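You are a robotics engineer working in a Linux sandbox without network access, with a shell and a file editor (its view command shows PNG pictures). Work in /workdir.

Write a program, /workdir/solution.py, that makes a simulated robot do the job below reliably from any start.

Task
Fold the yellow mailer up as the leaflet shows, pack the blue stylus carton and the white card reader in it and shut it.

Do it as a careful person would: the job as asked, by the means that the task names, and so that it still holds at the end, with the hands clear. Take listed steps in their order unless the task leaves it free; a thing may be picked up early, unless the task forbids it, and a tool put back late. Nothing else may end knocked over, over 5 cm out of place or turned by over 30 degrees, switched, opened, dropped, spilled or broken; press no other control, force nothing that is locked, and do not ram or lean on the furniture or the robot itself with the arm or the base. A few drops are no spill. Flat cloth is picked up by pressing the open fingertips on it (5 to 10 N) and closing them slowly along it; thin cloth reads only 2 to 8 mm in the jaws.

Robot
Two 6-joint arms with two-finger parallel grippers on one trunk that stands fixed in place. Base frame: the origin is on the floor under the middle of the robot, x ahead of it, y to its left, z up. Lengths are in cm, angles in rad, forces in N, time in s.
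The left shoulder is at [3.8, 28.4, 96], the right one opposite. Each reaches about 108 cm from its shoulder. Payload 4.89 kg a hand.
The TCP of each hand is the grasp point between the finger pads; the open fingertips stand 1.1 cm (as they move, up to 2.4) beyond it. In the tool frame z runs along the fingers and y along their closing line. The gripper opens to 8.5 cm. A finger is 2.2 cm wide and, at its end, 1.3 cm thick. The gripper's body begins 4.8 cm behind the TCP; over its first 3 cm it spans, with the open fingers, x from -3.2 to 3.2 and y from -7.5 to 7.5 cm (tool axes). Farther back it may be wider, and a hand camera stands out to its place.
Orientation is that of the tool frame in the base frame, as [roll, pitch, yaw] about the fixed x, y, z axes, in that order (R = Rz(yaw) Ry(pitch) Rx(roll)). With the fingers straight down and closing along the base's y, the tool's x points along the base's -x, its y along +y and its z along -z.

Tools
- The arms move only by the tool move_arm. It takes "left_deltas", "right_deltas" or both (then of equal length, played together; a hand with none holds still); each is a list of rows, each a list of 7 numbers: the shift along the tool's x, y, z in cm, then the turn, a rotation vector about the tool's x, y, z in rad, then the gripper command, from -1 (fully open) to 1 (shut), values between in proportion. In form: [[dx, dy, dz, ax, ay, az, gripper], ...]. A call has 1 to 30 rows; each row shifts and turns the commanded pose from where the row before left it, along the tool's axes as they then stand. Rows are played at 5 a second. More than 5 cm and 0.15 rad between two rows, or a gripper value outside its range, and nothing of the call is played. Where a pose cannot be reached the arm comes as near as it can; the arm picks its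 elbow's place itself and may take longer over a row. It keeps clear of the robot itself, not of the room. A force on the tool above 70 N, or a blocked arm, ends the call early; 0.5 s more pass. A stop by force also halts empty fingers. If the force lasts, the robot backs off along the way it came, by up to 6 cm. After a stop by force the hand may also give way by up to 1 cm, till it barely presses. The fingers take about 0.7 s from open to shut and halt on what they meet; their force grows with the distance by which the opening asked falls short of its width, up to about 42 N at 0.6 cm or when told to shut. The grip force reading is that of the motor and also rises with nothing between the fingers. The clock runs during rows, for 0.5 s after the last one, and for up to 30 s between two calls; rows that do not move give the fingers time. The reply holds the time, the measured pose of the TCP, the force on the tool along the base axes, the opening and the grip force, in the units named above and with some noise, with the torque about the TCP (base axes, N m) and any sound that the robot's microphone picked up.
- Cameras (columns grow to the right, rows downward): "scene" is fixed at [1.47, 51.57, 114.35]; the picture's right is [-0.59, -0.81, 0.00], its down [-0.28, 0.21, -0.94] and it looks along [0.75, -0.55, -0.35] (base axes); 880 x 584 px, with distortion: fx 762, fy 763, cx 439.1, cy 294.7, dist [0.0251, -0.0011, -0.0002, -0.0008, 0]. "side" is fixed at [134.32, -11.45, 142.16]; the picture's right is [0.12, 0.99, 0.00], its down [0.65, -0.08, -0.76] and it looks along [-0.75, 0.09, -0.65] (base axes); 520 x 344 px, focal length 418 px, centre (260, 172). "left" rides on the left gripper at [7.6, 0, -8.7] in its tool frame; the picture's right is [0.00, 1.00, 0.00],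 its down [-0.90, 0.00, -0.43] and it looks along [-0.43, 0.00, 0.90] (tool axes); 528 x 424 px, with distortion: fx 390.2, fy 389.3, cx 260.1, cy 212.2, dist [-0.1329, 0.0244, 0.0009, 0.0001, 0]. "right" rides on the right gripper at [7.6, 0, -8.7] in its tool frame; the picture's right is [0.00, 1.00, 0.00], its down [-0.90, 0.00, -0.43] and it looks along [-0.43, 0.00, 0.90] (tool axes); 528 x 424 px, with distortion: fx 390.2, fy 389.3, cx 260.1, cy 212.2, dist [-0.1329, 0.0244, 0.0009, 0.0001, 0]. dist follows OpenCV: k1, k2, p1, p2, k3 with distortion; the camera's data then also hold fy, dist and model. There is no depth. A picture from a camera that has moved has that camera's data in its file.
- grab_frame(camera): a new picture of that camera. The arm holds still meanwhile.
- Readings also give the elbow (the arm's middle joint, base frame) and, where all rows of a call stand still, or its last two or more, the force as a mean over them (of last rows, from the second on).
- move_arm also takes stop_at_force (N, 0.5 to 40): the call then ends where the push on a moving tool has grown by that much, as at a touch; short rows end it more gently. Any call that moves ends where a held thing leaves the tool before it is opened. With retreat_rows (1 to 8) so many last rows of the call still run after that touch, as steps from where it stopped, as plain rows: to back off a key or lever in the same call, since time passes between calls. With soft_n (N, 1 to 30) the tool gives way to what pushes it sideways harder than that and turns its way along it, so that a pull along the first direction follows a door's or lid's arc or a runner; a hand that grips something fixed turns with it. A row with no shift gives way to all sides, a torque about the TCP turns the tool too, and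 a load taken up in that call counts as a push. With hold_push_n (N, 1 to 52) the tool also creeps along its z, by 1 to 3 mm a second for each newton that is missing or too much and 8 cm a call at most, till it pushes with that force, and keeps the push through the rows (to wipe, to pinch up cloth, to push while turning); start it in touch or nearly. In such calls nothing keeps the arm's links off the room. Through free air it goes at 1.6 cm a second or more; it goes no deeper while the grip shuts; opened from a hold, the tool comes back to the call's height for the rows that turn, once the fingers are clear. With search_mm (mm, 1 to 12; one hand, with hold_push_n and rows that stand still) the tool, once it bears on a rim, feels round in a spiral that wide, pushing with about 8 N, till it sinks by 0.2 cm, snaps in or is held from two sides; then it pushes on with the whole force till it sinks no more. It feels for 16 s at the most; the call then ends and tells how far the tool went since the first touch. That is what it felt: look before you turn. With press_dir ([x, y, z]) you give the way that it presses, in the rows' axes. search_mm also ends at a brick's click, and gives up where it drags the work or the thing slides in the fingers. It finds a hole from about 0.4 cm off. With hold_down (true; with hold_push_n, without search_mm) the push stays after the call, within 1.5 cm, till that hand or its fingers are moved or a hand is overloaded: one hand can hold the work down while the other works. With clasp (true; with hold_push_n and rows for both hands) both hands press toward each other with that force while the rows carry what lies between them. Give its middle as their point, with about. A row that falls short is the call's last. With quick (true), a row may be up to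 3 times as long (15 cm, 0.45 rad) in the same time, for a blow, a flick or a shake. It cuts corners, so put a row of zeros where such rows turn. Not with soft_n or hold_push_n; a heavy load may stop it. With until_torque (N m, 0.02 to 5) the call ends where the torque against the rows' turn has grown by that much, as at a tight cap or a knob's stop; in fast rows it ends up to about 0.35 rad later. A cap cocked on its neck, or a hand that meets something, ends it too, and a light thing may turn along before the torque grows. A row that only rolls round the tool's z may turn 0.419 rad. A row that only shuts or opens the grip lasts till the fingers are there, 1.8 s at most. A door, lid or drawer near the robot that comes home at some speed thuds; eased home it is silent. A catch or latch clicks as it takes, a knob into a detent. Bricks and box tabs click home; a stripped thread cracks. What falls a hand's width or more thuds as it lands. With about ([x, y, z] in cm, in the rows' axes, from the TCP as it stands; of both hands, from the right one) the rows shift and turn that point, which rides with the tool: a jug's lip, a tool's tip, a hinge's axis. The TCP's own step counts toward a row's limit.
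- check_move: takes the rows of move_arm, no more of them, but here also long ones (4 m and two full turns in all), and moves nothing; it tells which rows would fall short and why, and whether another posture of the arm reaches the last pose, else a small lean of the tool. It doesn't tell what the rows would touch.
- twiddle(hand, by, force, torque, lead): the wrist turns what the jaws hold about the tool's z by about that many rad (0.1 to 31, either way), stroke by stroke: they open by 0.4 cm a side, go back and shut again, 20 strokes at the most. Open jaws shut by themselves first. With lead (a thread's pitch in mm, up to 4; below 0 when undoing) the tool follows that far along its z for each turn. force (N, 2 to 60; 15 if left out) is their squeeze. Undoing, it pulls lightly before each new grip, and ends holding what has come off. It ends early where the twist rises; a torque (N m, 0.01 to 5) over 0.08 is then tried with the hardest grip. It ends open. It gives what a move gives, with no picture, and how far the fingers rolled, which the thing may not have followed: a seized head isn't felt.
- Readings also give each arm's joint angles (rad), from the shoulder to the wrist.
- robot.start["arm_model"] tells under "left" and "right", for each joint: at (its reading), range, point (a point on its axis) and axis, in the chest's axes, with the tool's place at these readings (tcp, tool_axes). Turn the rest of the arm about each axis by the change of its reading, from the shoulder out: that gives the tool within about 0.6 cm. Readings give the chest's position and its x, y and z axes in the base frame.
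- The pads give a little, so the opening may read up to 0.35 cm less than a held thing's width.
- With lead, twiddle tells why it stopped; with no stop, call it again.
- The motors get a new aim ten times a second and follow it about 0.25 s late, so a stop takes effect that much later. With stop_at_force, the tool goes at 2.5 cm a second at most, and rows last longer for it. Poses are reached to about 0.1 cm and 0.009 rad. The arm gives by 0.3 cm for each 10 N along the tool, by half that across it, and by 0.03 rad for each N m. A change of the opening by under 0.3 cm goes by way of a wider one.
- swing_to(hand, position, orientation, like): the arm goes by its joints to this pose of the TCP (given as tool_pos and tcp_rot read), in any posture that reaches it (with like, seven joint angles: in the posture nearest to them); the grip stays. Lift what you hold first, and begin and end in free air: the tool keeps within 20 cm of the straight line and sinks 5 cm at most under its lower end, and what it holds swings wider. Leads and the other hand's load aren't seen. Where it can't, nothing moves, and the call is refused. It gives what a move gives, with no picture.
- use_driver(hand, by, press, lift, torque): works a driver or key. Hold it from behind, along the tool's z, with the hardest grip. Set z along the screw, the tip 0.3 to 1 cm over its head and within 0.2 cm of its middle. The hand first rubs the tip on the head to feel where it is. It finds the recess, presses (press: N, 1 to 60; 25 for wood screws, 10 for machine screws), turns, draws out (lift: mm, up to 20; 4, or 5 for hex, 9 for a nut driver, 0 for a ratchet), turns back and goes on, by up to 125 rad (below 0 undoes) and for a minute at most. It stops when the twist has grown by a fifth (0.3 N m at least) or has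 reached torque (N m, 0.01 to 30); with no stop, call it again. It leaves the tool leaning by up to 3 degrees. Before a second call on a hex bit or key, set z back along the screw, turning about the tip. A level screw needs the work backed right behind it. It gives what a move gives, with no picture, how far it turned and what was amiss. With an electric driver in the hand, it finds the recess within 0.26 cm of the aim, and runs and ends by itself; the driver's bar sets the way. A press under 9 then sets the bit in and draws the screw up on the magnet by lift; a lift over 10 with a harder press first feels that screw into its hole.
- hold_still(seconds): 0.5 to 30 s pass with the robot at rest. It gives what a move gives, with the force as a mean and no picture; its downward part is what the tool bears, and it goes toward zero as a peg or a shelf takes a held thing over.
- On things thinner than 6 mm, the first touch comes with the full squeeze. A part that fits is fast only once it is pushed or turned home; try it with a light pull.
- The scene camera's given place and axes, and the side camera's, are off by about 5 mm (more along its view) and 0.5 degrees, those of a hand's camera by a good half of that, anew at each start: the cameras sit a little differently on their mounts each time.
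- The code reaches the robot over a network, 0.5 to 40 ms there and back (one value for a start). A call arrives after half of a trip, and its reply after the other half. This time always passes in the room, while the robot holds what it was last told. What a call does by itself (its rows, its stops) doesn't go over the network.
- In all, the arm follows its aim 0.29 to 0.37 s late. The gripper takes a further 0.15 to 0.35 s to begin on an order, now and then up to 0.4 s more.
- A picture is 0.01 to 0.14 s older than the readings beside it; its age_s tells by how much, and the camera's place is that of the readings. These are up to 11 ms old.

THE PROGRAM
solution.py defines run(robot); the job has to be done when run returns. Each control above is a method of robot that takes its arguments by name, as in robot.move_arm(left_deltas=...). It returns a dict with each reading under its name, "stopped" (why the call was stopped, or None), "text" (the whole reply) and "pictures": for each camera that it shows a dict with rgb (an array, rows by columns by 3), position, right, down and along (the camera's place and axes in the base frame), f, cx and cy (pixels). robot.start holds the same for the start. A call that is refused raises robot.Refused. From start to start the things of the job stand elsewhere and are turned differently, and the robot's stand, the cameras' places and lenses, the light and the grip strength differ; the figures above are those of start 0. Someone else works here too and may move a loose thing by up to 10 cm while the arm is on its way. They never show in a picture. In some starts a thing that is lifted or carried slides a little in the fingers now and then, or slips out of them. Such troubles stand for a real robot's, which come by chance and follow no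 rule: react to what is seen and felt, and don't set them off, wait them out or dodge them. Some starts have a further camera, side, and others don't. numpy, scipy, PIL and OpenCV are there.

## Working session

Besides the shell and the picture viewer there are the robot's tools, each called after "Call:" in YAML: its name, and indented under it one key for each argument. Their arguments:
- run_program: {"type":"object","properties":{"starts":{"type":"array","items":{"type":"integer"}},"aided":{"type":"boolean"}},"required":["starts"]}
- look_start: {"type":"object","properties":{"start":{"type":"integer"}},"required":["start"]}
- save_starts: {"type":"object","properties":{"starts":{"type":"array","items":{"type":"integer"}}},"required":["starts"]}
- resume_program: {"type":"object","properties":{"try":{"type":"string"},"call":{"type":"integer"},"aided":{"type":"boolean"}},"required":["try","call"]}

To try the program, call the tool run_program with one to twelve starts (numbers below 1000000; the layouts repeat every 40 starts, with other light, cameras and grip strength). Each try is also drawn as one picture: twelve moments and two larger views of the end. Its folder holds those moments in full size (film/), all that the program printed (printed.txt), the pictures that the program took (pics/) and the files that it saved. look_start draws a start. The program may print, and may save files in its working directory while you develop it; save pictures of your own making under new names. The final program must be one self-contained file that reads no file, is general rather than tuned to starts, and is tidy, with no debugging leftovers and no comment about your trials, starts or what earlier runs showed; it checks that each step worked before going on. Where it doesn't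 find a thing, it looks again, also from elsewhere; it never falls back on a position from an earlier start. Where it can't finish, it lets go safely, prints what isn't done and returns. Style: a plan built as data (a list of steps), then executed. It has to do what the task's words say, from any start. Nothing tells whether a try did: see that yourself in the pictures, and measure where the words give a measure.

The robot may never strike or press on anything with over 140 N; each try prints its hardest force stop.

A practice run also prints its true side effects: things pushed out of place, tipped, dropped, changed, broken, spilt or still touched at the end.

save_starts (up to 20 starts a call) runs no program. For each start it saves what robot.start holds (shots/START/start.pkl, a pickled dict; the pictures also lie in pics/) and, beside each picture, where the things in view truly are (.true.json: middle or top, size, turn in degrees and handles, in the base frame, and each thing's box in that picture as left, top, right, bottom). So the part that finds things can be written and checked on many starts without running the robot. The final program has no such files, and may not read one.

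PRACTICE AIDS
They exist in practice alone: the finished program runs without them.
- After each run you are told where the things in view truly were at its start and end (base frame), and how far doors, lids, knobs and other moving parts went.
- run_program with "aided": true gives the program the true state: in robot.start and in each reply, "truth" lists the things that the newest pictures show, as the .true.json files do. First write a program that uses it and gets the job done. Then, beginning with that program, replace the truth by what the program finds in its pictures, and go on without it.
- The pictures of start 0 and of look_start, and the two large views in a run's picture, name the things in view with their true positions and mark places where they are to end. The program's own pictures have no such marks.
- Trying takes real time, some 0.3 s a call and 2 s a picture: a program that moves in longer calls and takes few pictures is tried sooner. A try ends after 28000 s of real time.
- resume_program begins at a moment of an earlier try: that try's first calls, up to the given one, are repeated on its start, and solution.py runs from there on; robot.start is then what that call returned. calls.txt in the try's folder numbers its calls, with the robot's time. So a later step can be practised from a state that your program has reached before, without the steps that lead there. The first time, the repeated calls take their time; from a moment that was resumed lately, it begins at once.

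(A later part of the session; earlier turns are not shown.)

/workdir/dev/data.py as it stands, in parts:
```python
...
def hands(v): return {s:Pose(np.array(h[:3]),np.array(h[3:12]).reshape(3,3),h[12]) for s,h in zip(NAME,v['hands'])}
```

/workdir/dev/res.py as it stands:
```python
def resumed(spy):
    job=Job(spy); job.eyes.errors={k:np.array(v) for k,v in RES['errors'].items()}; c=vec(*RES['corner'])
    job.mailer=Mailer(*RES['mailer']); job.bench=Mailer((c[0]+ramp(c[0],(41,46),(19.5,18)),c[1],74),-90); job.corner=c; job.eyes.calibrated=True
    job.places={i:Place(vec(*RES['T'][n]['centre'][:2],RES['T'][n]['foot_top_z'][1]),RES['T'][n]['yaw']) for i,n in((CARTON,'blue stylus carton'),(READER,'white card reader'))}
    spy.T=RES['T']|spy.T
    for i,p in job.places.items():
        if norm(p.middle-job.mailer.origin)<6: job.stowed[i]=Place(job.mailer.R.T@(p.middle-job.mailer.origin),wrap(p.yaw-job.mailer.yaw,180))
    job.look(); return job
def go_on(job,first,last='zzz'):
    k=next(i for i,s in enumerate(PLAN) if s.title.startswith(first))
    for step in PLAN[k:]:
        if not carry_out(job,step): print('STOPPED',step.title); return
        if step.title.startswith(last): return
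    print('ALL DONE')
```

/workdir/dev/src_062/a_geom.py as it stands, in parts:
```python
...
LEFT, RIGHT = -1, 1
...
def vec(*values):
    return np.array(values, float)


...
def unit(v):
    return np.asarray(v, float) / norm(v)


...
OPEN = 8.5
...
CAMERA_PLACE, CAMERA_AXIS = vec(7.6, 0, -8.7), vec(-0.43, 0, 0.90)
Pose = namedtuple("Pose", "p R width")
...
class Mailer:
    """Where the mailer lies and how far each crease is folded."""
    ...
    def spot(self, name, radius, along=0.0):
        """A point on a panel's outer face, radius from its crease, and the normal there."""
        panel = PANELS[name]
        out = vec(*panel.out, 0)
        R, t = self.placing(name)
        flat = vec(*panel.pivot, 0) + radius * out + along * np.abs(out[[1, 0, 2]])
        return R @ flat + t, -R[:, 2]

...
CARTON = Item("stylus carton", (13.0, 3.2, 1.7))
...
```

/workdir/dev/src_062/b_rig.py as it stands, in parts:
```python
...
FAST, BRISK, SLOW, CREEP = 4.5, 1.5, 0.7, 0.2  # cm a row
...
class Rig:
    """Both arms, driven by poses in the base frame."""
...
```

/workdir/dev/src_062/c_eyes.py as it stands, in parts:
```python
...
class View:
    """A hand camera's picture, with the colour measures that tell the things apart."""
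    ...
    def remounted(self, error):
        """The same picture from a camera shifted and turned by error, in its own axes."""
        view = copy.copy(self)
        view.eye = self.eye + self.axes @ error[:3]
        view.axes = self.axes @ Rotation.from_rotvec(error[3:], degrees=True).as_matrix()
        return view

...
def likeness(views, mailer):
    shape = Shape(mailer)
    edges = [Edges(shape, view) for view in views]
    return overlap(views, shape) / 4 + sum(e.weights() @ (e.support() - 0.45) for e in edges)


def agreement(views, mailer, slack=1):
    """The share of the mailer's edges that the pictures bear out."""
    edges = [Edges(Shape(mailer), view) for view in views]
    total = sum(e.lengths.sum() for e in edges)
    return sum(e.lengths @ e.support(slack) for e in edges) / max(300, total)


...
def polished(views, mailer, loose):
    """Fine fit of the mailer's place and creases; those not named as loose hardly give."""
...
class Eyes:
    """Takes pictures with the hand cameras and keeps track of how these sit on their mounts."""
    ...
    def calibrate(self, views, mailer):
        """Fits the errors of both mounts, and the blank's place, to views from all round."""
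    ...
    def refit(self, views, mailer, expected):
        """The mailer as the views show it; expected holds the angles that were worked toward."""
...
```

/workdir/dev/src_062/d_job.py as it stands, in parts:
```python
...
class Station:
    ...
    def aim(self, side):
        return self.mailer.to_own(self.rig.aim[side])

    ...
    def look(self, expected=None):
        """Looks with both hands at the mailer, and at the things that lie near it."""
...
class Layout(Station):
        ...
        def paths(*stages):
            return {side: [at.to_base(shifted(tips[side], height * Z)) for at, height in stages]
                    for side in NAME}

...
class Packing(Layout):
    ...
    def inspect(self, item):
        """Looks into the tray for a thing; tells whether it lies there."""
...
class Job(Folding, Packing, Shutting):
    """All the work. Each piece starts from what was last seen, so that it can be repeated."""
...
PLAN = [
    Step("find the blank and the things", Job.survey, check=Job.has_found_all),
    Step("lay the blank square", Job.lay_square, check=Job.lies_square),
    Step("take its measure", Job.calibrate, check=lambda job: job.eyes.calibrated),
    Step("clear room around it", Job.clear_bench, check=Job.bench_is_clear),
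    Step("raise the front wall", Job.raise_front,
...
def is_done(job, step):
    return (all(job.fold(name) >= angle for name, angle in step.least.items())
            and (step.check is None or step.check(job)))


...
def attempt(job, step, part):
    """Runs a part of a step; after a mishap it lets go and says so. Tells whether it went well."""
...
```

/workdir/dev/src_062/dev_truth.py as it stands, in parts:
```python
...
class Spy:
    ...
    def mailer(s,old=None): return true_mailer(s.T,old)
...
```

```bash
cd /workdir; ls dev | tr '\n' ' '
```

```text
arms.py bear.py clear.py corner_data.py corners.py d1.py d2.py d3.py d4.py d_job_035.py data.py drop.py e1.py e2.py e3.py e4.py ed.py evali.py evalr.py evalv.py fake.py fake2.py force.py job1.py job1_034.py kin.py lay.py lib0.py lst.py mk.sh mkres.py mont.py peek.py plan.py quiet.py r.py res.py res_data.py sol_044.py sol_045.py sol_055.py sol_062.py src_043 src_044 src_045 src_055 src_062 summ.py trace.py true_eyes.py vis.py watch.py who.py wq.py x1.py x1base.py x2.py x3.py z.py 
```

```bash
cd /workdir && cat runs/062_start73/pics/418_left.json; echo; cat dev/lst.py; cat dev/mk.sh; cat dev/res.py dev/trace.py dev/mkres.py dev/quiet.py dev/force.py dev/bear.py
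```

```text
{"position": [43.64, 38.6, 112.49], "right": [0.8191, 0.5735, 0.0126], "down": [0.4423, -0.6455, 0.6226], "along": [0.3652, -0.5044, -0.7824], "f": 390.2, "cx": 260.1, "cy": 212.2, "fy": 389.3, "dist": [-0.1329, 0.0244, 0.0009, 0.0001, 0], "model": "radial", "age_s": 0.101}
import sys,glob,json,os
run=sys.argv[1]; a,b=int(sys.argv[2]),int(sys.argv[3])
fs=sorted(glob.glob(f'/workdir/runs/{run}/pics/*.json'))
for f in fs:
    n=int(os.path.basename(f)[:3])
    if a<=n<=b:
        j=json.load(open(f)); print(os.path.basename(f)[:-5],[round(x) for x in j['position']],end='; ')
#!/bin/bash
# mk.sh aided | dev | final
cd /workdir
case $1 in
 aided) cat src/a_geom.py src/b_rig.py dev/corner_data.py dev/true_eyes.py src/d_job.py src/dev_truth.py "${@:2}" > solution.py;;
 dev) cat src/a_geom.py src/b_rig.py src/c_eyes.py src/d_job.py src/dev_truth.py dev/watch.py "${@:2}" > solution.py;;
 final) cat src/a_geom.py src/b_rig.py src/c_eyes.py src/d_job.py > solution.py;;
esac
python3 -c "import ast;ast.parse(open('solution.py').read())"


def resumed(spy):
    job=Job(spy); job.eyes.errors={k:np.array(v) for k,v in RES['errors'].items()}; c=vec(*RES['corner'])
    job.mailer=Mailer(*RES['mailer']); job.bench=Mailer((c[0]+ramp(c[0],(41,46),(19.5,18)),c[1],74),-90); job.corner=c; job.eyes.calibrated=True
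    job.places={i:Place(vec(*RES['T'][n]['centre'][:2],RES['T'][n]['foot_top_z'][1]),RES['T'][n]['yaw']) for i,n in((CARTON,'blue stylus carton'),(READER,'white card reader'))}
    spy.T=RES['T']|spy.T
    for i,p in job.places.items():
        if norm(p.middle-job.mailer.origin)<6: job.stowed[i]=Place(job.mailer.R.T@(p.middle-job.mailer.origin),wrap(p.yaw-job.mailer.yaw,180))
    job.look(); return job
def go_on(job,first,last='zzz'):
    k=next(i for i,s in enumerate(PLAN) if s.title.startswith(first))
    for step in PLAN[k:]:
        if not carry_out(job,step): print('STOPPED',step.title); return
        if step.title.startswith(last): return
    print('ALL DONE')


# ---- DEV: trace chosen actions call by call; wait at the end
def _trace(names):
    on=[]; plain=Rig.play
    def play(s,paths,speed,**o):
        r=plain(s,paths,speed,**o)
        if on and speed<4 and 'yellow mailer' in s.robot.T:
            job=on[-1]; k=list(paths)[0]
            s.robot.show(f"  {NAME[k][0]} F{np.round(job.mailer.R.T@vec(*s.reading[NAME[k]+'_ft_force']))}"+(' STOP' if r else ''))
        return r
    Rig.play=play
    def wrap_(n):
        f=getattr(Job,n)
        def g(job,*a):
            on.append(job)
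            try: return f(job,*a)
            finally: on.pop()
        setattr(Job,n,g)
    for n in names: wrap_(n)
_run2=_run
def _run(robot):
    _run2(robot)
    if 'yellow mailer' in robot.T:
        for _ in range(2): robot.hold_still(seconds=30)
        robot.show('after 60 s')
"""mkres.py RUN N: state at the last look up to call N -> dev/res_data.py; prints the call number"""
from data import *
import re
run,N=sys.argv[1],int(sys.argv[2]); L=pickle.load(open(f'/workdir/runs/{run}/log.pkl','rb'))
es=[e for e in L if e['kind']=='refit' and len(e['views'])==2]; e=[e for e in es if e['n']<=N][-1]
m=true_mailer(e['T']); mm=(list(map(float,m.origin)),m.yaw,m.folds)
c=[float(x) for x in re.search(r'corner \[(.*)\]',open(f'/workdir/runs/{run}/printed.txt').read())[1].split()]
open('/workdir/dev/res_data.py','w').write('\nRES='+repr(dict(errors={k:list(map(float,v)) for k,v in e['errors'].items()},mailer=mm,corner=c,T=dict(e['T'])))+'\n')
print('resume at call',e['n'],e['t'],[x['n'] for x in es])


Spy.show=lambda s,tag='':None


# ---- DEV: report forces after free moves
def _forces():
    import inspect
    plain=Rig.travel
    def travel(s,paths,*a,**k):
        plain(s,paths,*a,**k)
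        for side in paths:
            f=vec(*s.reading[NAME[side]+'_ft_force'])
            if norm(f)>3.5: print('   FREE-MOVE FORCE',s.robot.n,[(x.function,x.lineno) for x in inspect.stack(0)[1:4] if x.function!='travel'][:1],NAME[side],f.round())
    Rig.travel=travel
_forces()


# ---- DEV: least force of the bearing hand at the checks
def _bear():
    plain=Rig.check_bearing; seen=[]
    def cb(s):
        if s.bearing: seen.append((round(s.reading[NAME[s.bearing]+'_ft_force'][2]),s.robot.n))
        plain(s)
    Rig.check_bearing=cb
    r=globals()['_run']
    def _r(robot):
        r(robot); print('BEARING least',sorted(seen)[:4],'most',sorted(seen)[-2:])
    globals()['_run']=_r
_bear()
```

```bash
cd /workdir && cat > dev/replay.py <<'E'
"""replay.py RUN: offline fits of the looks of an unaided run, from the rolled tray on"""
import sys,glob,json,os,importlib.util,numpy as np,cv2
src=''.join(open(f'/workdir/src/{n}.py').read() for n in('a_geom','b_rig','c_eyes','d_job')); exec(src)
CAM=np.column_stack([(0,1,0),unit((-0.9,0,-0.43)),unit((-0.43,0,0.9))])
def load(run):
    out=[]
    for f in sorted(glob.glob(f'/workdir/runs/{run}/pics/*.json')):
        b=os.path.basename(f)[:-5]
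        if b.count('.') or b[:3]=='000': continue
        j=json.load(open(f)); out.append((int(b[:3]),LEFT if 'left' in b else RIGHT,j,f[:-5]+'.png'))
    return out
def hand(j):
    R=np.column_stack([j['right'],j['down'],j['along']])@CAM.T
    return Pose(vec(*j['position'])-R@CAMERA_PLACE,R,OPEN)
def view(e,eyes,other=None):
    n,s,j,f=e; pic=dict(j,rgb=cv2.imread(f)[...,::-1].copy()); hands={s:hand(j)}
    if other: hands[-s]=hand(other[2])
    return View(pic,s,hands).remounted(eyes.errors[s])
def prepared(run):
    L=load(run); eyes=Eyes(None)
    k=max(i for i in range(min(60,len(L)-8)) if [e[1] for e in L[i:i+8]]==[LEFT]*4+[RIGHT]*4)
    views=[view(e,eyes) for e in L[k:k+8]]
    v=views[0]; p=v.eye+v.axes[:,2]*46.5
    m=eyes.refit([views[0],views[4]],Mailer((p[0]-2,p[1],74),-90),{})
    m=eyes.calibrate(views,m)
    pairs=[(a,b) for a,b in zip(L[k+8:],L[k+9:]) if a[1]==LEFT and b[1]==RIGHT and b[0]==a[0]+1]
    return eyes,m,pairs
if __name__=='__main__':
  for run in sys.argv[1:]:
    eyes,m,pairs=prepared(run); job=Job.__new__(Job); job.mailer=m
    steps=[s for s in PLAN if s.usual]; k=0
    print(run,'bench',m.origin.round(1),round(m.yaw,1))
    for a,b in pairs:
        views=[view(a,eyes,b),view(b,eyes,a)]
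        step=steps[min(k,len(steps)-1)]
        opts=[o for o in (eyes.refit(views,job.mailer,u) for u in ({},step.usual)) if o]
        if not opts: print(a[0],'none'); continue
        job.mailer=m=max(opts,key=lambda o:likeness(views,o))
        if is_done(job,step): k+=1
        f=polished(views,m,{'front':0,'back':0,'lid':0,'tuck':0}).folds
        if k>=6: print('  ',a[0],m.origin[:2].round(2),round(m.yaw,1),' '.join(f"{n if isinstance(n,str) else 'w'}={f[n]:.1f}" for n in('front','back','lid','tuck',('wing',LEFT),('wing',RIGHT))),f'{agreement(views,m):.2f}',flush=True)
E
nproc; export OMP_NUM_THREADS=1; (for s in 73 68 69 70 71 72; do python3 dev/replay.py 062_start$s > /tmp/rp_$s.txt 2>&1 & done; wait); cat /tmp/rp_{73,68,69,70,71,72}.txt
```

```text
2
Still running in the background as job /tmp/bash_jobs.1000/5058927d1fc2 (pid 5624).
```

```bash
sleep 200; cat /tmp/rp_{73,68,69,70,71,72}.txt
```

```text
062_start73 bench [59.5 15.2 74. ] -87.8
   268 [60.5  15.29] -86.7 front=86.5 back=87.9 lid=-4.6 tuck=16.1 w=-3.0 w=-4.0 0.87
   288 [60.49 15.3 ] -86.7 front=86.6 back=88.2 lid=-5.2 tuck=16.7 w=-3.0 w=-4.0 0.87
   326 [60.5  15.28] -86.7 front=86.0 back=88.1 lid=-5.0 tuck=16.6 w=-3.0 w=-4.0 0.89
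   344 [60.49 15.3 ] -86.7 front=86.1 back=88.1 lid=-5.0 tuck=16.5 w=-3.0 w=-4.0 0.89
   357 [60.51 15.3 ] -86.3 front=86.0 back=87.2 lid=-3.4 tuck=61.1 w=-3.0 w=-4.0 0.92
   378 [60.57 15.29] -86.6 front=85.9 back=90.4 lid=-5.3 tuck=61.0 w=89.3 w=-4.0 0.89
   398 [60.84 14.76] -85.6 front=86.1 back=92.4 lid=-6.5 tuck=61.2 w=90.0 w=87.4 0.88
   418 [60.93 14.81] -85.7 front=86.1 back=91.3 lid=-4.6 tuck=60.7 w=89.6 w=87.3 0.89
   438 [60.97 14.83] -86.0 front=91.1 back=93.0 lid=49.4 tuck=65.0 w=89.8 w=88.4 0.86
   458 [61.11 14.84] -85.8 front=91.2 back=89.9 lid=51.8 tuck=64.8 w=90.3 w=88.7 0.86
   478 [61.21 14.84] -85.9 front=91.1 back=90.6 lid=51.7 tuck=64.9 w=90.3 w=88.9 0.86
   498 [61.36 14.83] -85.8 front=91.2 back=90.0 lid=51.8 tuck=65.2 w=90.2 w=88.6 0.86
062_start68 bench [58.4  8.5 74. ] -88.5
   269 [59.21  8.55] -86.5 front=83.9 back=86.6 lid=-3.1 tuck=16.3 w=-2.0 w=-2.0 0.86
   302 [59.21  8.54] -86.5 front=83.4 back=86.7 lid=-3.5 tuck=16.6 w=-2.0 w=-2.0 0.89
   320 [59.2   8.54] -86.4 front=83.5 back=86.5 lid=-3.2 tuck=16.4 w=-2.0 w=-2.0 0.88
   334 [59.18  8.52] -86.4 front=83.5 back=85.6 lid=-1.5 tuck=60.4 w=-2.0 w=-2.0 0.90
   354 [59.26  8.4 ] -86.2 front=83.5 back=88.1 lid=-3.4 tuck=60.0 w=85.6 w=-2.0 0.87
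   374 [59.33  8.39] -85.9 front=83.4 back=88.7 lid=-2.0 tuck=59.8 w=91.1 w=-2.0 0.87
   394 [59.53  7.88] -85.5 front=83.3 back=90.8 lid=-3.9 tuck=59.9 w=92.3 w=86.2 0.87
   415 [59.56  7.94] -85.8 front=83.4 back=91.1 lid=-4.5 tuck=60.2 w=92.1 w=86.1 0.88
062_start69 bench [59.7 15.4 74. ] -87.9
   283 [60.2  15.39] -86.0 front=86.7 back=86.4 lid=-3.2 tuck=16.7 w=-1.0 w=0.0 0.88
   315 [60.21 15.38] -86.0 front=86.3 back=86.5 lid=-3.4 tuck=16.9 w=-1.0 w=0.0 0.90
   333 [60.21 15.38] -86.0 front=86.3 back=86.5 lid=-3.3 tuck=16.7 w=-1.0 w=0.0 0.90
   347 [60.21 15.43] -85.7 front=86.3 back=85.6 lid=-1.9 tuck=60.7 w=-1.0 w=0.0 0.93
   367 [60.31 15.26] -85.5 front=86.3 back=89.1 lid=-2.7 tuck=60.5 w=87.1 w=0.0 0.90
   387 [60.59 14.74] -84.9 front=86.3 back=91.2 lid=-4.2 tuck=60.8 w=88.6 w=86.0 0.89
   408 [60.6  14.73] -85.0 front=86.1 back=91.4 lid=-4.6 tuck=61.0 w=89.1 w=85.9 0.90
   427 [60.74 14.71] -85.1 front=89.2 back=91.3 lid=92.8 tuck=85.6 w=89.1 w=85.9 0.97
062_start70 bench [62.4 11.6 74. ] -87.7
   305 [63.25 11.45] -86.7 front=86.7 back=85.4 lid=-1.3 tuck=19.9 w=0.0 w=1.0 0.88
   337 [63.24 11.47] -86.7 front=86.0 back=85.3 lid=-1.2 tuck=17.2 w=0.0 w=1.0 0.92
   348 [63.24 11.45] -86.7 front=86.1 back=85.3 lid=-1.2 tuck=17.2 w=0.0 w=1.0 0.91
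   365 [63.26 11.46] -86.7 front=86.1 back=85.3 lid=-1.2 tuck=17.2 w=0.0 w=1.0 0.90
   379 [63.3  11.38] -86.2 front=86.1 back=84.7 lid=0.4 tuck=58.0 w=0.0 w=1.0 0.92
   399 [63.29 11.5 ] -86.7 front=86.1 back=87.6 lid=-1.2 tuck=58.1 w=85.3 w=1.0 0.89
   419 [63.41 11.54] -86.8 front=86.2 back=89.7 lid=-0.6 tuck=58.0 w=90.3 w=1.0 0.90
   439 [63.72 11.02] -86.7 front=85.9 back=94.1 lid=-5.2 tuck=59.1 w=91.9 w=88.2 0.89
   460 [63.75 11.03] -86.8 front=85.9 back=93.5 lid=-5.3 tuck=59.3 w=91.9 w=87.9 0.89
   478 [63.84 11.05] -87.0 front=88.4 back=91.9 lid=92.3 tuck=85.7 w=91.8 w=88.0 0.97
062_start71 bench [58.9 15.6 74. ] -89.7
   282 [59.87 15.73] -87.8 front=85.0 back=86.7 lid=-3.3 tuck=16.7 w=-1.0 w=-2.0 0.87
   308 [59.86 15.75] -87.8 front=84.9 back=86.6 lid=-3.2 tuck=16.4 w=-1.0 w=-2.0 0.89
   332 [59.87 15.76] -87.8 front=84.8 back=86.7 lid=-3.1 tuck=16.4 w=-1.0 w=-2.0 0.88
   346 [59.97 15.63] -87.2 front=84.8 back=86.0 lid=-1.6 tuck=58.3 w=-1.0 w=-2.0 0.91
   366 [60.12 15.57] -87.4 front=84.8 back=89.4 lid=-4.0 tuck=58.3 w=87.4 w=-2.0 0.88
   386 [60.37 14.81] -86.9 front=84.7 back=90.6 lid=-4.2 tuck=58.3 w=88.1 w=86.0 0.87
   408 [60.35 14.88] -87.0 front=84.7 back=90.6 lid=-4.3 tuck=58.4 w=88.2 w=85.8 0.88
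   422 [60.15 14.81] -88.7 front=84.8 back=94.9 lid=-3.4 tuck=44.1 w=88.3 w=85.7 0.88
062_start72 bench [61.8 11.7 74. ] -88.3
   268 [62.74 11.84] -87.0 front=83.8 back=86.9 lid=-3.6 tuck=18.9 w=-2.0 w=-2.0 0.89
   300 [62.77 11.83] -86.9 front=83.5 back=87.1 lid=-4.0 tuck=19.3 w=-2.0 w=-2.0 0.90
   318 [62.77 11.82] -86.9 front=83.5 back=87.1 lid=-4.0 tuck=17.1 w=-2.0 w=-2.0 0.90
   332 [62.75 11.79] -86.5 front=83.5 back=86.3 lid=-2.9 tuck=57.8 w=-2.0 w=-2.0 0.91
   345 [62.98 11.78] -87.4 front=83.5 back=94.4 lid=-5.0 tuck=55.2 w=56.1 w=-4.0 0.90
   365 [63.09 11.73] -87.3 front=83.5 back=95.3 lid=-5.4 tuck=55.7 w=88.5 w=-4.0 0.89
   385 [63.28 11.19] -87.0 front=83.6 back=95.0 lid=-3.5 tuck=55.5 w=88.5 w=88.8 0.87
   391 [63.28 11.2 ] -87.0 front=83.6 back=95.2 lid=-3.7 tuck=55.5 w=88.6 w=88.9 0.87
   410 [63.38 11.21] -87.5 front=82.8 back=91.8 lid=92.4 tuck=85.9 w=88.6 w=88.8 0.96
```

```bash
cd /workdir && cat src/dev_truth.py dev/watch.py; cat dev/x3.py
ls runs | grep -E "start54" | tr '\n' ' '
```

```text
import pickle
np.set_printoptions(precision=2,suppress=True,linewidth=170)
TN={'front wall':'front','back wall':'back','lid':'lid','tuck flap':'tuck'}
for _s in NAME:
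    for _a,_b in(('front ear',)*2,('back ear',)*2,('outer wall','outer'),('wall top','top'),('inner wall','inner'),('lid wing','wing')): TN[NAME[_s]+' '+_a]=(_b,_s)
def nm(n): return n if isinstance(n,str) else ''.join(w[0] if ' ' in n[0] else w for w in n[0].split())+'LR'[n[1]>0]
def true_mailer(T,old=None):
    t=T['yellow mailer']
    m=Mailer([*t['centre'][:2],74.0],t['yaw'],(old.folds if old else {})|{v:T[k]['now'] for k,v in TN.items() if k in T})
    return m
class Spy:
    def __init__(s,robot):
        s.r=robot; s.start=robot.start; s.Refused=robot.Refused; s.T={}; s.fresh=set(); s.n=0; s.last={}; s.at=(0,)*5; s.L=[]; s.t=0; s.said=''; s.take(robot.start)
    def take(s,rep):
        if rep.get('truth'):
            s.fresh=set()
            for t in rep['truth']:
                if not t['name'].startswith(('yellow mailer','blue stylus','white card','leaflet')): continue
                k=t['name'].replace('yellow mailer ',''); s.T[k]=t; s.fresh.add(k)
        s.t=rep.get('t',s.t)
        for l in rep.get('text','').split('\n'):
            if l and not l.startswith(('left_','right_','t:','chest','truth','taken')) and 'joints allow' not in l and 'as much as was asked' not in l and 'left the tool' not in l and l!=s.said: s.said=l if 'so far' in l else s.said; print('   !',s.n,l.replace('out of reach, approached as far as the arm can','OOR')[:170])
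        return rep
    def __getattr__(s,k):
        f=getattr(s.r,k)
        def g(**kw):
            s.n+=1; return s.take(f(**kw))
        return g
    def again(s,job): s.r.start=job.rig.reading; return s.r
    def mailer(s,old=None): return true_mailer(s.T,old)
    def log(s,kind,views,mailer=None,working=(),item=None,**kw):
        s.L.append(dict(kind=kind,views=views,before=mailer and (list(mailer.origin),mailer.yaw,dict(mailer.folds)),working=tuple(working),item=item and item.name,T=dict(s.T),fresh=set(s.fresh),n=s.n,t=s.t,**kw))
        pickle.dump(s.L,open('log.pkl','wb'))
    def show(s,tag=''):
        t=s.T['yellow mailer']; here=(*t['centre'],t['yaw'],t['tilt']); moved=max(np.abs(np.subtract(here,s.at))/(.25,.25,.15,1.5,1.5))>1
        if moved: s.at=here
        txt=' '.join(f"{nm(v)}={s.T[k]['now']:.0f}" for k,v in TN.items() if k in s.T and abs(s.T[k]['now']-s.last.get(k,0))>1.5 and not s.last.update({k:s.T[k]['now']}))
        if txt or moved or tag: print(f'#{s.n} t{s.t:.0f}',tag,txt,*(('@',*here) if moved else ()))
_run=run
def run(robot): _run(Spy(robot))


# ---- DEV: compare the eyes with the truth
def _watch():
    import time
    S={}
    v0,r0,c0,f0,sp0,co0,off0=Eyes.view,Eyes.refit,Eyes.calibrate,Eyes.find_blank,spotted,carry_out,carton_offset
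    KEY={CARTON:'blue stylus carton',READER:'white card reader'}
    def view(s,side):
        v=v0(s,side); spy=S['spy']=s.rig.robot
        v.rec=dict(n=spy.n,side=side,hands=[[*s.rig.pose(k).p,*s.rig.pose(k).R.ravel(),s.rig.pose(k).width] for k in NAME]); spy.log('view',[v.rec]); return v
    def cmp(s,views,m,tag,force=False):
        spy=s.rig.robot
        if 'yellow mailer' not in spy.T: return
        if m is None: print('   LOST',tag,spy.n); return
        t=spy.mailer(); d=t.R.T@(m.origin-t.origin); a=agreement(views,m,1 if s.calibrated else 4)
        bad=[f"{nm(n)}{m.folds[n]:.0f}/{t.folds[n]:.0f}" for n in CREASES if abs(m.folds[n]-t.folds[n])>(25 if n[0] in('top','inner') and t.folds[n]>60 else 5) and abs(m.folds[n]-t.folds[n]-S.get(n,0))>3 and not S.update({n:m.folds[n]-t.folds[n]})]
        lim=.22 if s.calibrated else 1.0
        if force or bad or a<.8 or abs(d[:2]).max()>lim or abs(wrap(m.yaw-t.yaw))>1.3: print(f"   eye#{spy.n} {tag} a{a:.2f} d({d[0]:.2f},{d[1]:.2f},{d[2]:.2f},{wrap(m.yaw-t.yaw):.1f})",*bad)
    def refit(s,views,mailer,expected):
        m=r0(s,views,mailer,expected); spy=s.rig.robot
        spy.log('refit',[v.rec for v in views],mailer,expected,expected=dict(expected),errors=dict(s.errors))
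        if 'yellow mailer' in spy.T: spy.show('')
        cmp(s,views,m,str(len(views))); return m
    def calibrate(s,views,mailer):
        s.rig.robot.log('calibrate',[v.rec for v in views],mailer); m=c0(s,views,mailer); cmp(s,[v.remounted(s.errors[v.side]) for v in views],m,'cal'); return m
    def find_blank(s,views,guess):
        m=f0(s,views,guess); s.rig.robot.log('survey',[v.rec for v in views]); cmp(s,views,m,'survey'); return m
    def spotted_(views,item,tray,around,radius):
        p=sp0(views,item,tray,around,radius); spy=S['spy']; spy.log('find',[v.rec for v in views],None,(),item,around=around,radius=radius); t=spy.T.get(KEY[item])
        if t:
            c=vec(*t['centre'][:2],t['foot_top_z'][1]); was=S.get(item)
            if was is None or norm(c-was)>.5: S[item]=c; print('   ',item.name[:6],c,t['yaw'],*(('tilt',t['tilt']) if t['tilt'] else ()),*(('own',spy.mailer().R.T@(c-spy.mailer().origin)) if radius==6 else ()))
            if p is None:
                if len(views)==1: print('   not seen',item.name,spy.n,radius)
            elif norm(p.middle-c)>(1.5 if radius>6 else .35): print('   item err',item.name,spy.n,p.middle-c)
        return p
    def off(view,hand,depth):
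        o=off0(view,hand,depth); t=S['spy'].T.get(KEY[CARTON])
        if t: print('    offset',o and round(o,2),'true',hand.R.T@(vec(*t['centre'])-hand.p),t['tilt'])
        return o
    def carry(job,step):
        r=co0(job,step)
        if step is PLAN[0]: print('corner',job.corner)
        return r
    Eyes.view,Eyes.refit,Eyes.calibrate,Eyes.find_blank=view,refit,calibrate,find_blank
    globals().update(spotted=spotted_,carry_out=carry,carton_offset=off)
_watch()
def _run(robot):
    job=resumed(robot); plain=Job.steady; us=[10.3,9.85]
    def steady(self,side):
        if not us: return plain(self,side)
        u=us.pop(0); print('STEADY at',u)
        pose = tips_at((u * side, -0.3, 5.95-(u-9.4)*.3), lean(17, 0, 90, side), 6.5)
        self.travel(side, shifted(pose, vec(6 * side, 0, 8)), shifted(pose, 2 * Z))
        self.land(side, pose, 30)
        self.confirm_hold(side); print('   force',self.rig.reading['left_ft_force'])
    Job.steady=steady
    go_on(job,'fold the tuck')
045_start54 047_start54 048_start54 049_start54 050_start54 051_start54 052_start54 053_start54 054_start54 059_start54 060_start54 
```

```bash
cd /workdir && (cd dev && python3 mkres.py 047_start54 278) && cat > dev/tip.py <<'E'


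def tip_line(job,tag):
    spy=job.rig.robot; t=spy.mailer(job.mailer); p=t.spot('tuck',5.18)[0]; q=t.spot('front',5.7)[0]+.28*Y; d=t.R.T@(job.mailer.origin-t.origin)
    f=t.folds; print(f"  {tag} #{spy.n} front{f['front']:.0f} back{f['back']:.0f} tilt{f['back']+f['lid']-90:.0f} tuck{f['tuck']:.0f} gap{p[1]-q[1]:.2f} z{p[2]-q[2]:.2f} w{job.rig.reading['right_width']:.2f}/{job.rig.aim[RIGHT].width:.2f} F{np.round(job.mailer.R.T@vec(*job.rig.reading['right_ft_force']))} dv{d[1]:.2f}")
E
cat > dev/x3.py <<'E'
def _run(robot):
    job=resumed(robot); print('corner',job.corner)
    go_on(job,'fold the tuck','see that the carton'); job.look(); print('MARK',robot.n)
    plain=Rig.feel
    def feel(s,paths,force,speed=SLOW):
        if force!=35: return plain(s,paths,force,speed)
        P=paths[RIGHT]; tip_line(job,'start')
        for a,b in ((0,9),(9,18),(18,26),(26,28),(28,29),(29,30),(30,32),(32,34),(34,99)):
            if plain(s,{RIGHT:P[a:b]},force,speed): return True
            tip_line(job,str(b))
    Rig.feel=feel
    go_on(job,'tuck the lid')
E
dev/mk.sh dev dev/res_data.py dev/res.py dev/force.py dev/tip.py dev/x3.py
```

```text
resume at call 278 701.9 [8, 15, 22, 24, 46, 72, 116, 136, 156, 193, 224, 255, 278, 293, 304, 315, 326]
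```

Call:
resume_program:
  try: "047_start54"
  call: 278
  aided: true

```text
start 54: the program ran to its end; ended at 920 s after 102 calls; force stops 0; side effects: none; picture: runs/063_start54/film.png
truly, at the start (base frame, cm): yellow mailer middle [72.5, -3.7, 74.1], turned -47.0 degrees; blue stylus carton middle [102.8, -3.6, 74.8], turned -25.0 degrees; yellow mailer inside top [72.8, -3.5, 74.3], turned -47.0 degrees; white card reader middle [94.9, -10.9, 74.8], turned 53.0 degrees; yellow mailer right front ear middle [73.9, -17.0, 74.1], turned to -0.0 degrees (shut 90.0, open 0.0); yellow mailer left inner wall middle [60.2, 9.6, 74.1], turned to -0.0 degrees (shut 90.0, open 0.0); yellow mailer right inner wall middle [84.8, -17.1, 74.1], turned to -0.0 degrees (shut 90.0, open 0.0); yellow mailer left wall top middle [62.3, 7.3, 74.1], turned to -0.0 degrees (shut 90.0, open 0.0); magnifying glass middle [70.0, -60.1, 82.9], turned -131.0 degrees; yellow mailer right wall top middle [82.6, -14.8, 74.1], turned to -0.0 degrees (shut 90.0, open 0.0); yellow mailer left back ear middle [71.0, 9.5, 74.1], turned to 0.0 degrees (shut 90.0, open 0.0); yellow mailer right outer wall middle [80.4, -12.4, 74.1], turned to -0.0 degrees (shut 90.0, open 0.0); yellow mailer left outer wall middle [64.5, 4.9, 74.1], turned to -0.0 degrees (shut 90.0, open 0.0); yellow mailer left lid wing middle [77.6, 14.3, 74.1], turned to 0.0 degrees (shut 90.0, open 0.0); yellow mailer front wall middle [66.6, -9.2, 74.1], turned to 0.0 degrees (shut 90.0, open 0.0); paperback middle [93.1, -63.3, 90.9], turned -135.0 degrees
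truly, at the end (base frame, cm): yellow mailer middle [63.9, 10.6, 74.1], turned -87.0 degrees; blue stylus carton middle [62.5, 10.3, 75.1], turned 86.0 degrees; white card reader middle [66.6, 10.7, 75.1], turned 92.0 degrees; yellow mailer right wall top middle [64.3, 2.0, 80.0], turned to 87.2 degrees (shut 90.0, open 0.0); yellow mailer left wall top middle [63.6, 19.1, 80.0], turned to 85.6 degrees (shut 90.0, open 0.0); yellow mailer right front ear middle [61.1, 1.9, 77.2], turned to 89.4 degrees (shut 90.0, open 0.0); yellow mailer left front ear middle [60.3, 18.9, 77.2], turned to 89.4 degrees (shut 90.0, open 0.0); yellow mailer right lid wing middle [64.4, 2.8, 77.6], turned to 88.9 degrees (shut 90.0, open 0.0); yellow mailer right outer wall middle [64.3, 1.7, 77.1], turned to 89.5 degrees (shut 90.0, open 0.0); yellow mailer right inner wall middle [64.3, 2.4, 77.2], turned to 92.1 degrees (shut 90.0, open 0.0); yellow mailer left lid wing middle [63.7, 18.3, 77.6], turned to 88.9 degrees (shut 90.0, open 0.0); yellow mailer left outer wall middle [63.6, 19.4, 77.1], turned to 89.5 degrees (shut 90.0, open 0.0); yellow mailer lid middle [64.0, 10.6, 79.7], turned to 91.3 degrees (shut 90.0, open 0.0); yellow mailer left inner wall middle [63.6, 18.7, 77.2], turned to 93.7 degrees (shut 90.0, open 0.0); yellow mailer front wall middle [58.5, 10.3, 77.0], turned to 83.2 degrees (shut 90.0, open 0.0); yellow mailer tuck flap middle [59.0, 10.3, 76.9], turned to 88.1 degrees (shut 90.0, open 0.0)
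truly, parts that move: yellow mailer right front ear turns from 90 (shut) to 0 (open) degrees: -0 at the start, -0 to 90 on the way, 89.4 at the end; yellow mailer left inner wall turns from 90 (shut) to 0 (open) degrees: -0 at the start, -0 to 94.2 on the way, 93.7 at the end; yellow mailer right inner wall turns from 90 (shut) to 0 (open) degrees: -0 at the start, -0 to 92.1 on the way, 92.1 at the end; yellow mailer left wall top turns from 90 (shut) to 0 (open) degrees: -0 at the start, -0 to 87.9 on the way, 85.6 at the end; yellow mailer right wall top turns from 90 (shut) to 0 (open) degrees: -0 at the start, -0 to 90.3 on the way, 87.2 at the end; yellow mailer left back ear turns from 90 (shut) to 0 (open) degrees: 0 at the start, 0 to 89.9 on the way, 89.4 at the end; yellow mailer right outer wall turns from 90 (shut) to 0 (open) degrees: -0 at the start, -0 to 90.4 on the way, 89.5 at the end; yellow mailer left outer wall turns from 90 (shut) to 0 (open) degrees: -0 at the start, -0 to 90.4 on the way, 89.5 at the end
#2 t706  front=84 back=84 tuck=17 feL=89 beL=89 outerL=89 topL=88 innerL=91 feR=89 beR=89 outerR=89 topR=90 innerR=89 @ 63.0 11.3 74.1 -87.0 0
corner [42.56 12.22]
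#15 t733  tuck=58
#20 t746   @ 63.3 11.4 74.1 -87.0 0
#34 t780  back=87 topL=86 innerL=93 wingL=87
#53 t828  topR=88 innerR=92 wingR=87 @ 63.8 10.6 74.1 -87.0 0
    stylus [60.6 11.  76. ] 93.0 own [-0.57 -3.17  2.  ]
    stylus [62.4 10.3 76. ] 87.0 own [ 0.23 -1.41  2.  ]
MARK 75
  start #82 front84 back91 tilt38 tuck58 gap-0.70 z7.60 w8.50/8.30 F[-0.  1.  3.] dv0.21
  9 #83 front84 back91 tilt45 tuck58 gap-1.51 z6.19 w5.07/5.04 F[0. 1. 2.] dv0.21
  18 #84 front84 back91 tilt50 tuck83 gap-0.89 z3.10 w4.47/4.32 F[ 0. -1.  2.] dv0.21
  26 #86 front84 back91 tilt54 tuck113 gap1.27 z1.02 w3.40/3.30 F[-1. -3.  2.] dv0.11
  28 #87 front84 back91 tilt59 tuck123 gap2.15 z0.05 w2.67/3.30 F[-1.  2.  2.] dv0.11
  29 #88 front84 back91 tilt62 tuck123 gap2.11 z-0.32 w2.67/3.30 F[-1.  1.  1.] dv0.11
  30 #90 front84 back91 tilt62 tuck109 gap0.85 z-0.25 w3.46/3.30 F[ 0. -2.  2.] dv0.11
  32 #91 front83 back91 tilt66 tuck99 gap0.11 z-0.81 w4.70/4.60 F[-0.  2.  3.] dv0.11
  34 #92 front83 back91 tilt74 tuck98 gap0.27 z-2.19 w5.88/5.80 F[-0.  1.  2.] dv0.11
  99 #93 front83 back91 tilt89 tuck91 gap0.59 z-4.83 w5.88/5.80 F[-1. -0.  2.] dv0.11
#102 t920  back=91 lid=91 tuck=88 wingL=89 wingR=89
   eye#102 2 a0.99 d(0.06,0.17,0.00,-0.5) front88/83
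ALL DONE
```

```bash
cd /workdir && wc -l runs/063_start54/calls.txt; head -3 runs/063_start54/calls.txt; grep -n "" runs/063_start54/calls.txt | sed -n '345,360p'; (cd dev && python3 mkres.py 063_start54 75); ls runs/063_start54/pics | grep png | tr '\n' ' '
```

```text
380 runs/063_start54/calls.txt
1 2.8 s move_arm
2 2.8 s grab_frame
3 2.9 s grab_frame
345:345 856.8 s grab_frame
346:346 859.3 s move_arm
347:347 862.0 s move_arm
348:348 862.0 s grab_frame
349:349 865.9 s move_arm
350:350 865.9 s grab_frame
351:351 866.0 s grab_frame
352:352 866.2 s grab_frame
353:353 866.3 s grab_frame
354:354 869.1 s move_arm
355:355 870.2 s move_arm
356:356 871.5 s move_arm
357:357 873.6 s move_arm
358:358 873.7 s grab_frame
359:359 877.2 s move_arm
360:360 882.9 s move_arm
resume at call 75 865.9 [2, 15, 34, 53, 73, 75, 102]
327_right.png 328_left.png 329_right.png 333_left.png 341_left.png 342_right.png 348_left.png 361_left.png 362_right.png 368_right.png 381_left.png 382_right.png 385_right.png 397_right.png 400_right.png 402_left.png 403_right.png 404_left.png 405_right.png 410_right.png 432_left.png 433_right.png 
```

```bash
cd /workdir
cat > dev/x3.py <<'E'
def _run(robot):
    job=resumed(robot); print('corner',job.corner); job.inspect(CARTON)
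    r0=ramp; step=PLAN[-2]
    globals()['ramp']=lambda x,xs,ys: r0(x,xs,(52,80) if tuple(ys)==(52,112) else ys)
    attempt(job,step,work); attempt(job,step,review); globals()['ramp']=r0
    job.look(); print('MARK',robot.n); tip_line(job,'ajar')
    plain=Rig.feel
    def feel(s,paths,force,speed=SLOW):
        if force!=35: return plain(s,paths,force,speed)
        P=paths[RIGHT]; tip_line(job,'start')
        for a,b in ((0,9),(9,14),(14,18),(18,22),(22,26),(26,28),(28,32),(32,99)):
            if plain(s,{RIGHT:P[a:b]},force,speed): return True
            tip_line(job,str(b))
    Rig.feel=feel
    attempt(job,step,work); attempt(job,step,review)
E
dev/mk.sh dev dev/res_data.py dev/res.py dev/force.py dev/tip.py dev/x3.py
```

```text
(no output)
```

Call:
resume_program:
  try: "063_start54"
  call: 353
  aided: true

```text
start 54: the program ran to its end; ended at 968 s after 50 calls; force stops 0; side effects: none; picture: runs/064_start54/film.png
truly, at the start (base frame, cm): yellow mailer middle [72.5, -3.7, 74.1], turned -47.0 degrees; blue stylus carton middle [102.8, -3.6, 74.8], turned -25.0 degrees; yellow mailer inside top [72.8, -3.5, 74.3], turned -47.0 degrees; white card reader middle [94.9, -10.9, 74.8], turned 53.0 degrees; yellow mailer right front ear middle [73.9, -17.0, 74.1], turned to -0.0 degrees (shut 90.0, open 0.0); yellow mailer left inner wall middle [60.2, 9.6, 74.1], turned to -0.0 degrees (shut 90.0, open 0.0); yellow mailer right inner wall middle [84.8, -17.1, 74.1], turned to -0.0 degrees (shut 90.0, open 0.0); yellow mailer left wall top middle [62.3, 7.3, 74.1], turned to -0.0 degrees (shut 90.0, open 0.0); magnifying glass middle [70.0, -60.1, 82.9], turned -131.0 degrees; yellow mailer right wall top middle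 [82.6, -14.8, 74.1], turned to -0.0 degrees (shut 90.0, open 0.0); yellow mailer left back ear middle [71.0, 9.5, 74.1], turned to 0.0 degrees (shut 90.0, open 0.0); yellow mailer right outer wall middle [80.4, -12.4, 74.1], turned to -0.0 degrees (shut 90.0, open 0.0); yellow mailer left outer wall middle [64.5, 4.9, 74.1], turned to -0.0 degrees (shut 90.0, open 0.0); yellow mailer left lid wing middle [77.6, 14.3, 74.1], turned to 0.0 degrees (shut 90.0, open 0.0); yellow mailer front wall middle [66.6, -9.2, 74.1], turned to 0.0 degrees (shut 90.0, open 0.0); paperback middle [93.1, -63.3, 90.9], turned -135.0 degrees
truly, at the end (base frame, cm): yellow mailer middle [64.0, 10.6, 74.1], turned -88.0 degrees; blue stylus carton middle [62.5, 10.5, 75.1], turned 82.0 degrees; white card reader middle [66.7, 10.6, 75.1], turned 90.0 degrees; yellow mailer right wall top middle [64.3, 2.0, 80.0], turned to 86.9 degrees (shut 90.0, open 0.0); yellow mailer left wall top middle [63.6, 19.1, 80.0], turned to 85.7 degrees (shut 90.0, open 0.0); yellow mailer right front ear middle [61.1, 1.9, 77.2], turned to 89.4 degrees (shut 90.0, open 0.0); yellow mailer left front ear middle [60.4, 18.9, 77.2], turned to 89.4 degrees (shut 90.0, open 0.0); yellow mailer right lid wing middle [64.8, 2.9, 77.6], turned to 88.9 degrees (shut 90.0, open 0.0); yellow mailer right outer wall middle [64.3, 1.7, 77.1], turned to 89.5 degrees (shut 90.0, open 0.0); yellow mailer right inner wall middle [64.3, 2.4, 77.2], turned to 92.4 degrees (shut 90.0, open 0.0); yellow mailer left outer wall middle [63.6, 19.4, 77.1], turned to 89.5 degrees (shut 90.0, open 0.0); yellow mailer lid middle [64.4, 10.6, 79.7], turned to 95.3 degrees (shut 90.0, open 0.0); yellow mailer left lid wing middle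 [64.1, 18.3, 77.6], turned to 88.9 degrees (shut 90.0, open 0.0); yellow mailer left inner wall middle [63.6, 18.7, 77.2], turned to 93.6 degrees (shut 90.0, open 0.0); yellow mailer front wall middle [58.5, 10.3, 77.0], turned to 83.2 degrees (shut 90.0, open 0.0); yellow mailer tuck flap middle [59.3, 10.4, 77.0], turned to 83.5 degrees (shut 90.0, open 0.0)
truly, parts that move: yellow mailer right front ear turns from 90 (shut) to 0 (open) degrees: -0 at the start, -0 to 90 on the way, 89.4 at the end; yellow mailer left inner wall turns from 90 (shut) to 0 (open) degrees: -0 at the start, -0 to 94.4 on the way, 93.6 at the end; yellow mailer right inner wall turns from 90 (shut) to 0 (open) degrees: -0 at the start, -0 to 92.4 on the way, 92.4 at the end; yellow mailer left wall top turns from 90 (shut) to 0 (open) degrees: -0 at the start, -0 to 87.9 on the way, 85.7 at the end; yellow mailer right wall top turns from 90 (shut) to 0 (open) degrees: -0 at the start, -0 to 90.3 on the way, 86.9 at the end; yellow mailer left back ear turns from 90 (shut) to 0 (open) degrees: 0 at the start, 0 to 89.9 on the way, 89.4 at the end; yellow mailer right outer wall turns from 90 (shut) to 0 (open) degrees: -0 at the start, -0 to 90.4 on the way, 89.5 at the end; yellow mailer left outer wall turns from 90 (shut) to 0 (open) degrees: -0 at the start, -0 to 90.4 on the way, 89.5 at the end
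#2 t865  front=84 back=88 tuck=58 feL=89 beL=89 outerL=90 topL=86 innerL=94 wingL=88 feR=89 beR=89 outerR=90 topR=88 innerR=92 wingR=88 @ 63.7 10.6 74.1 -87.0 0
corner [42.56 12.22]
    stylus [62.3 10.5 76. ] 82.0 own [ 0.03 -1.4   2.  ]
#24 t917  back=91 lid=49
MARK 26
  ajar #26 front84 back91 tilt50 tuck58 gap-2.03 z5.12 w8.26/8.50 F[ 0.  0. -0.] dv0.14
  start #33 front84 back91 tilt50 tuck58 gap-2.03 z5.13 w8.26/8.30 F[ 0.  1. -0.] dv0.19
  9 #34 front84 back91 tilt50 tuck58 gap-2.03 z5.13 w5.05/5.04 F[ 0.  0. -1.] dv0.19
  14 #35 front84 back91 tilt51 tuck61 gap-2.01 z4.60 w4.79/4.72 F[ 1. -1.  1.] dv0.09
  18 #36 front84 back91 tilt53 tuck77 gap-1.44 z2.94 w4.35/4.32 F[-1. -1.  2.] dv0.09
  22 #37 front84 back91 tilt57 tuck90 gap-0.70 z1.36 w3.89/3.84 F[ 1. -3.  2.] dv0.08
  26 #38 front84 back91 tilt60 tuck102 gap0.18 z0.16 w3.41/3.30 F[-1. -2.  2.] dv0.09
  28 #39 front84 back91 tilt64 tuck102 gap0.22 z-0.44 w3.43/3.30 F[-0. -4.  2.] dv0.09
  32 #40 front83 back91 tilt70 tuck94 gap-0.16 z-1.48 w4.74/4.60 F[-0.  3.  2.] dv0.08
  99 #41 front83 back91 tilt92 tuck88 gap0.54 z-5.28 w5.84/5.80 F[-1. -2.  2.] dv0.08
#50 t968  back=87 lid=95 tuck=84 @ 64.0 10.6 74.1 -88.0 0
```

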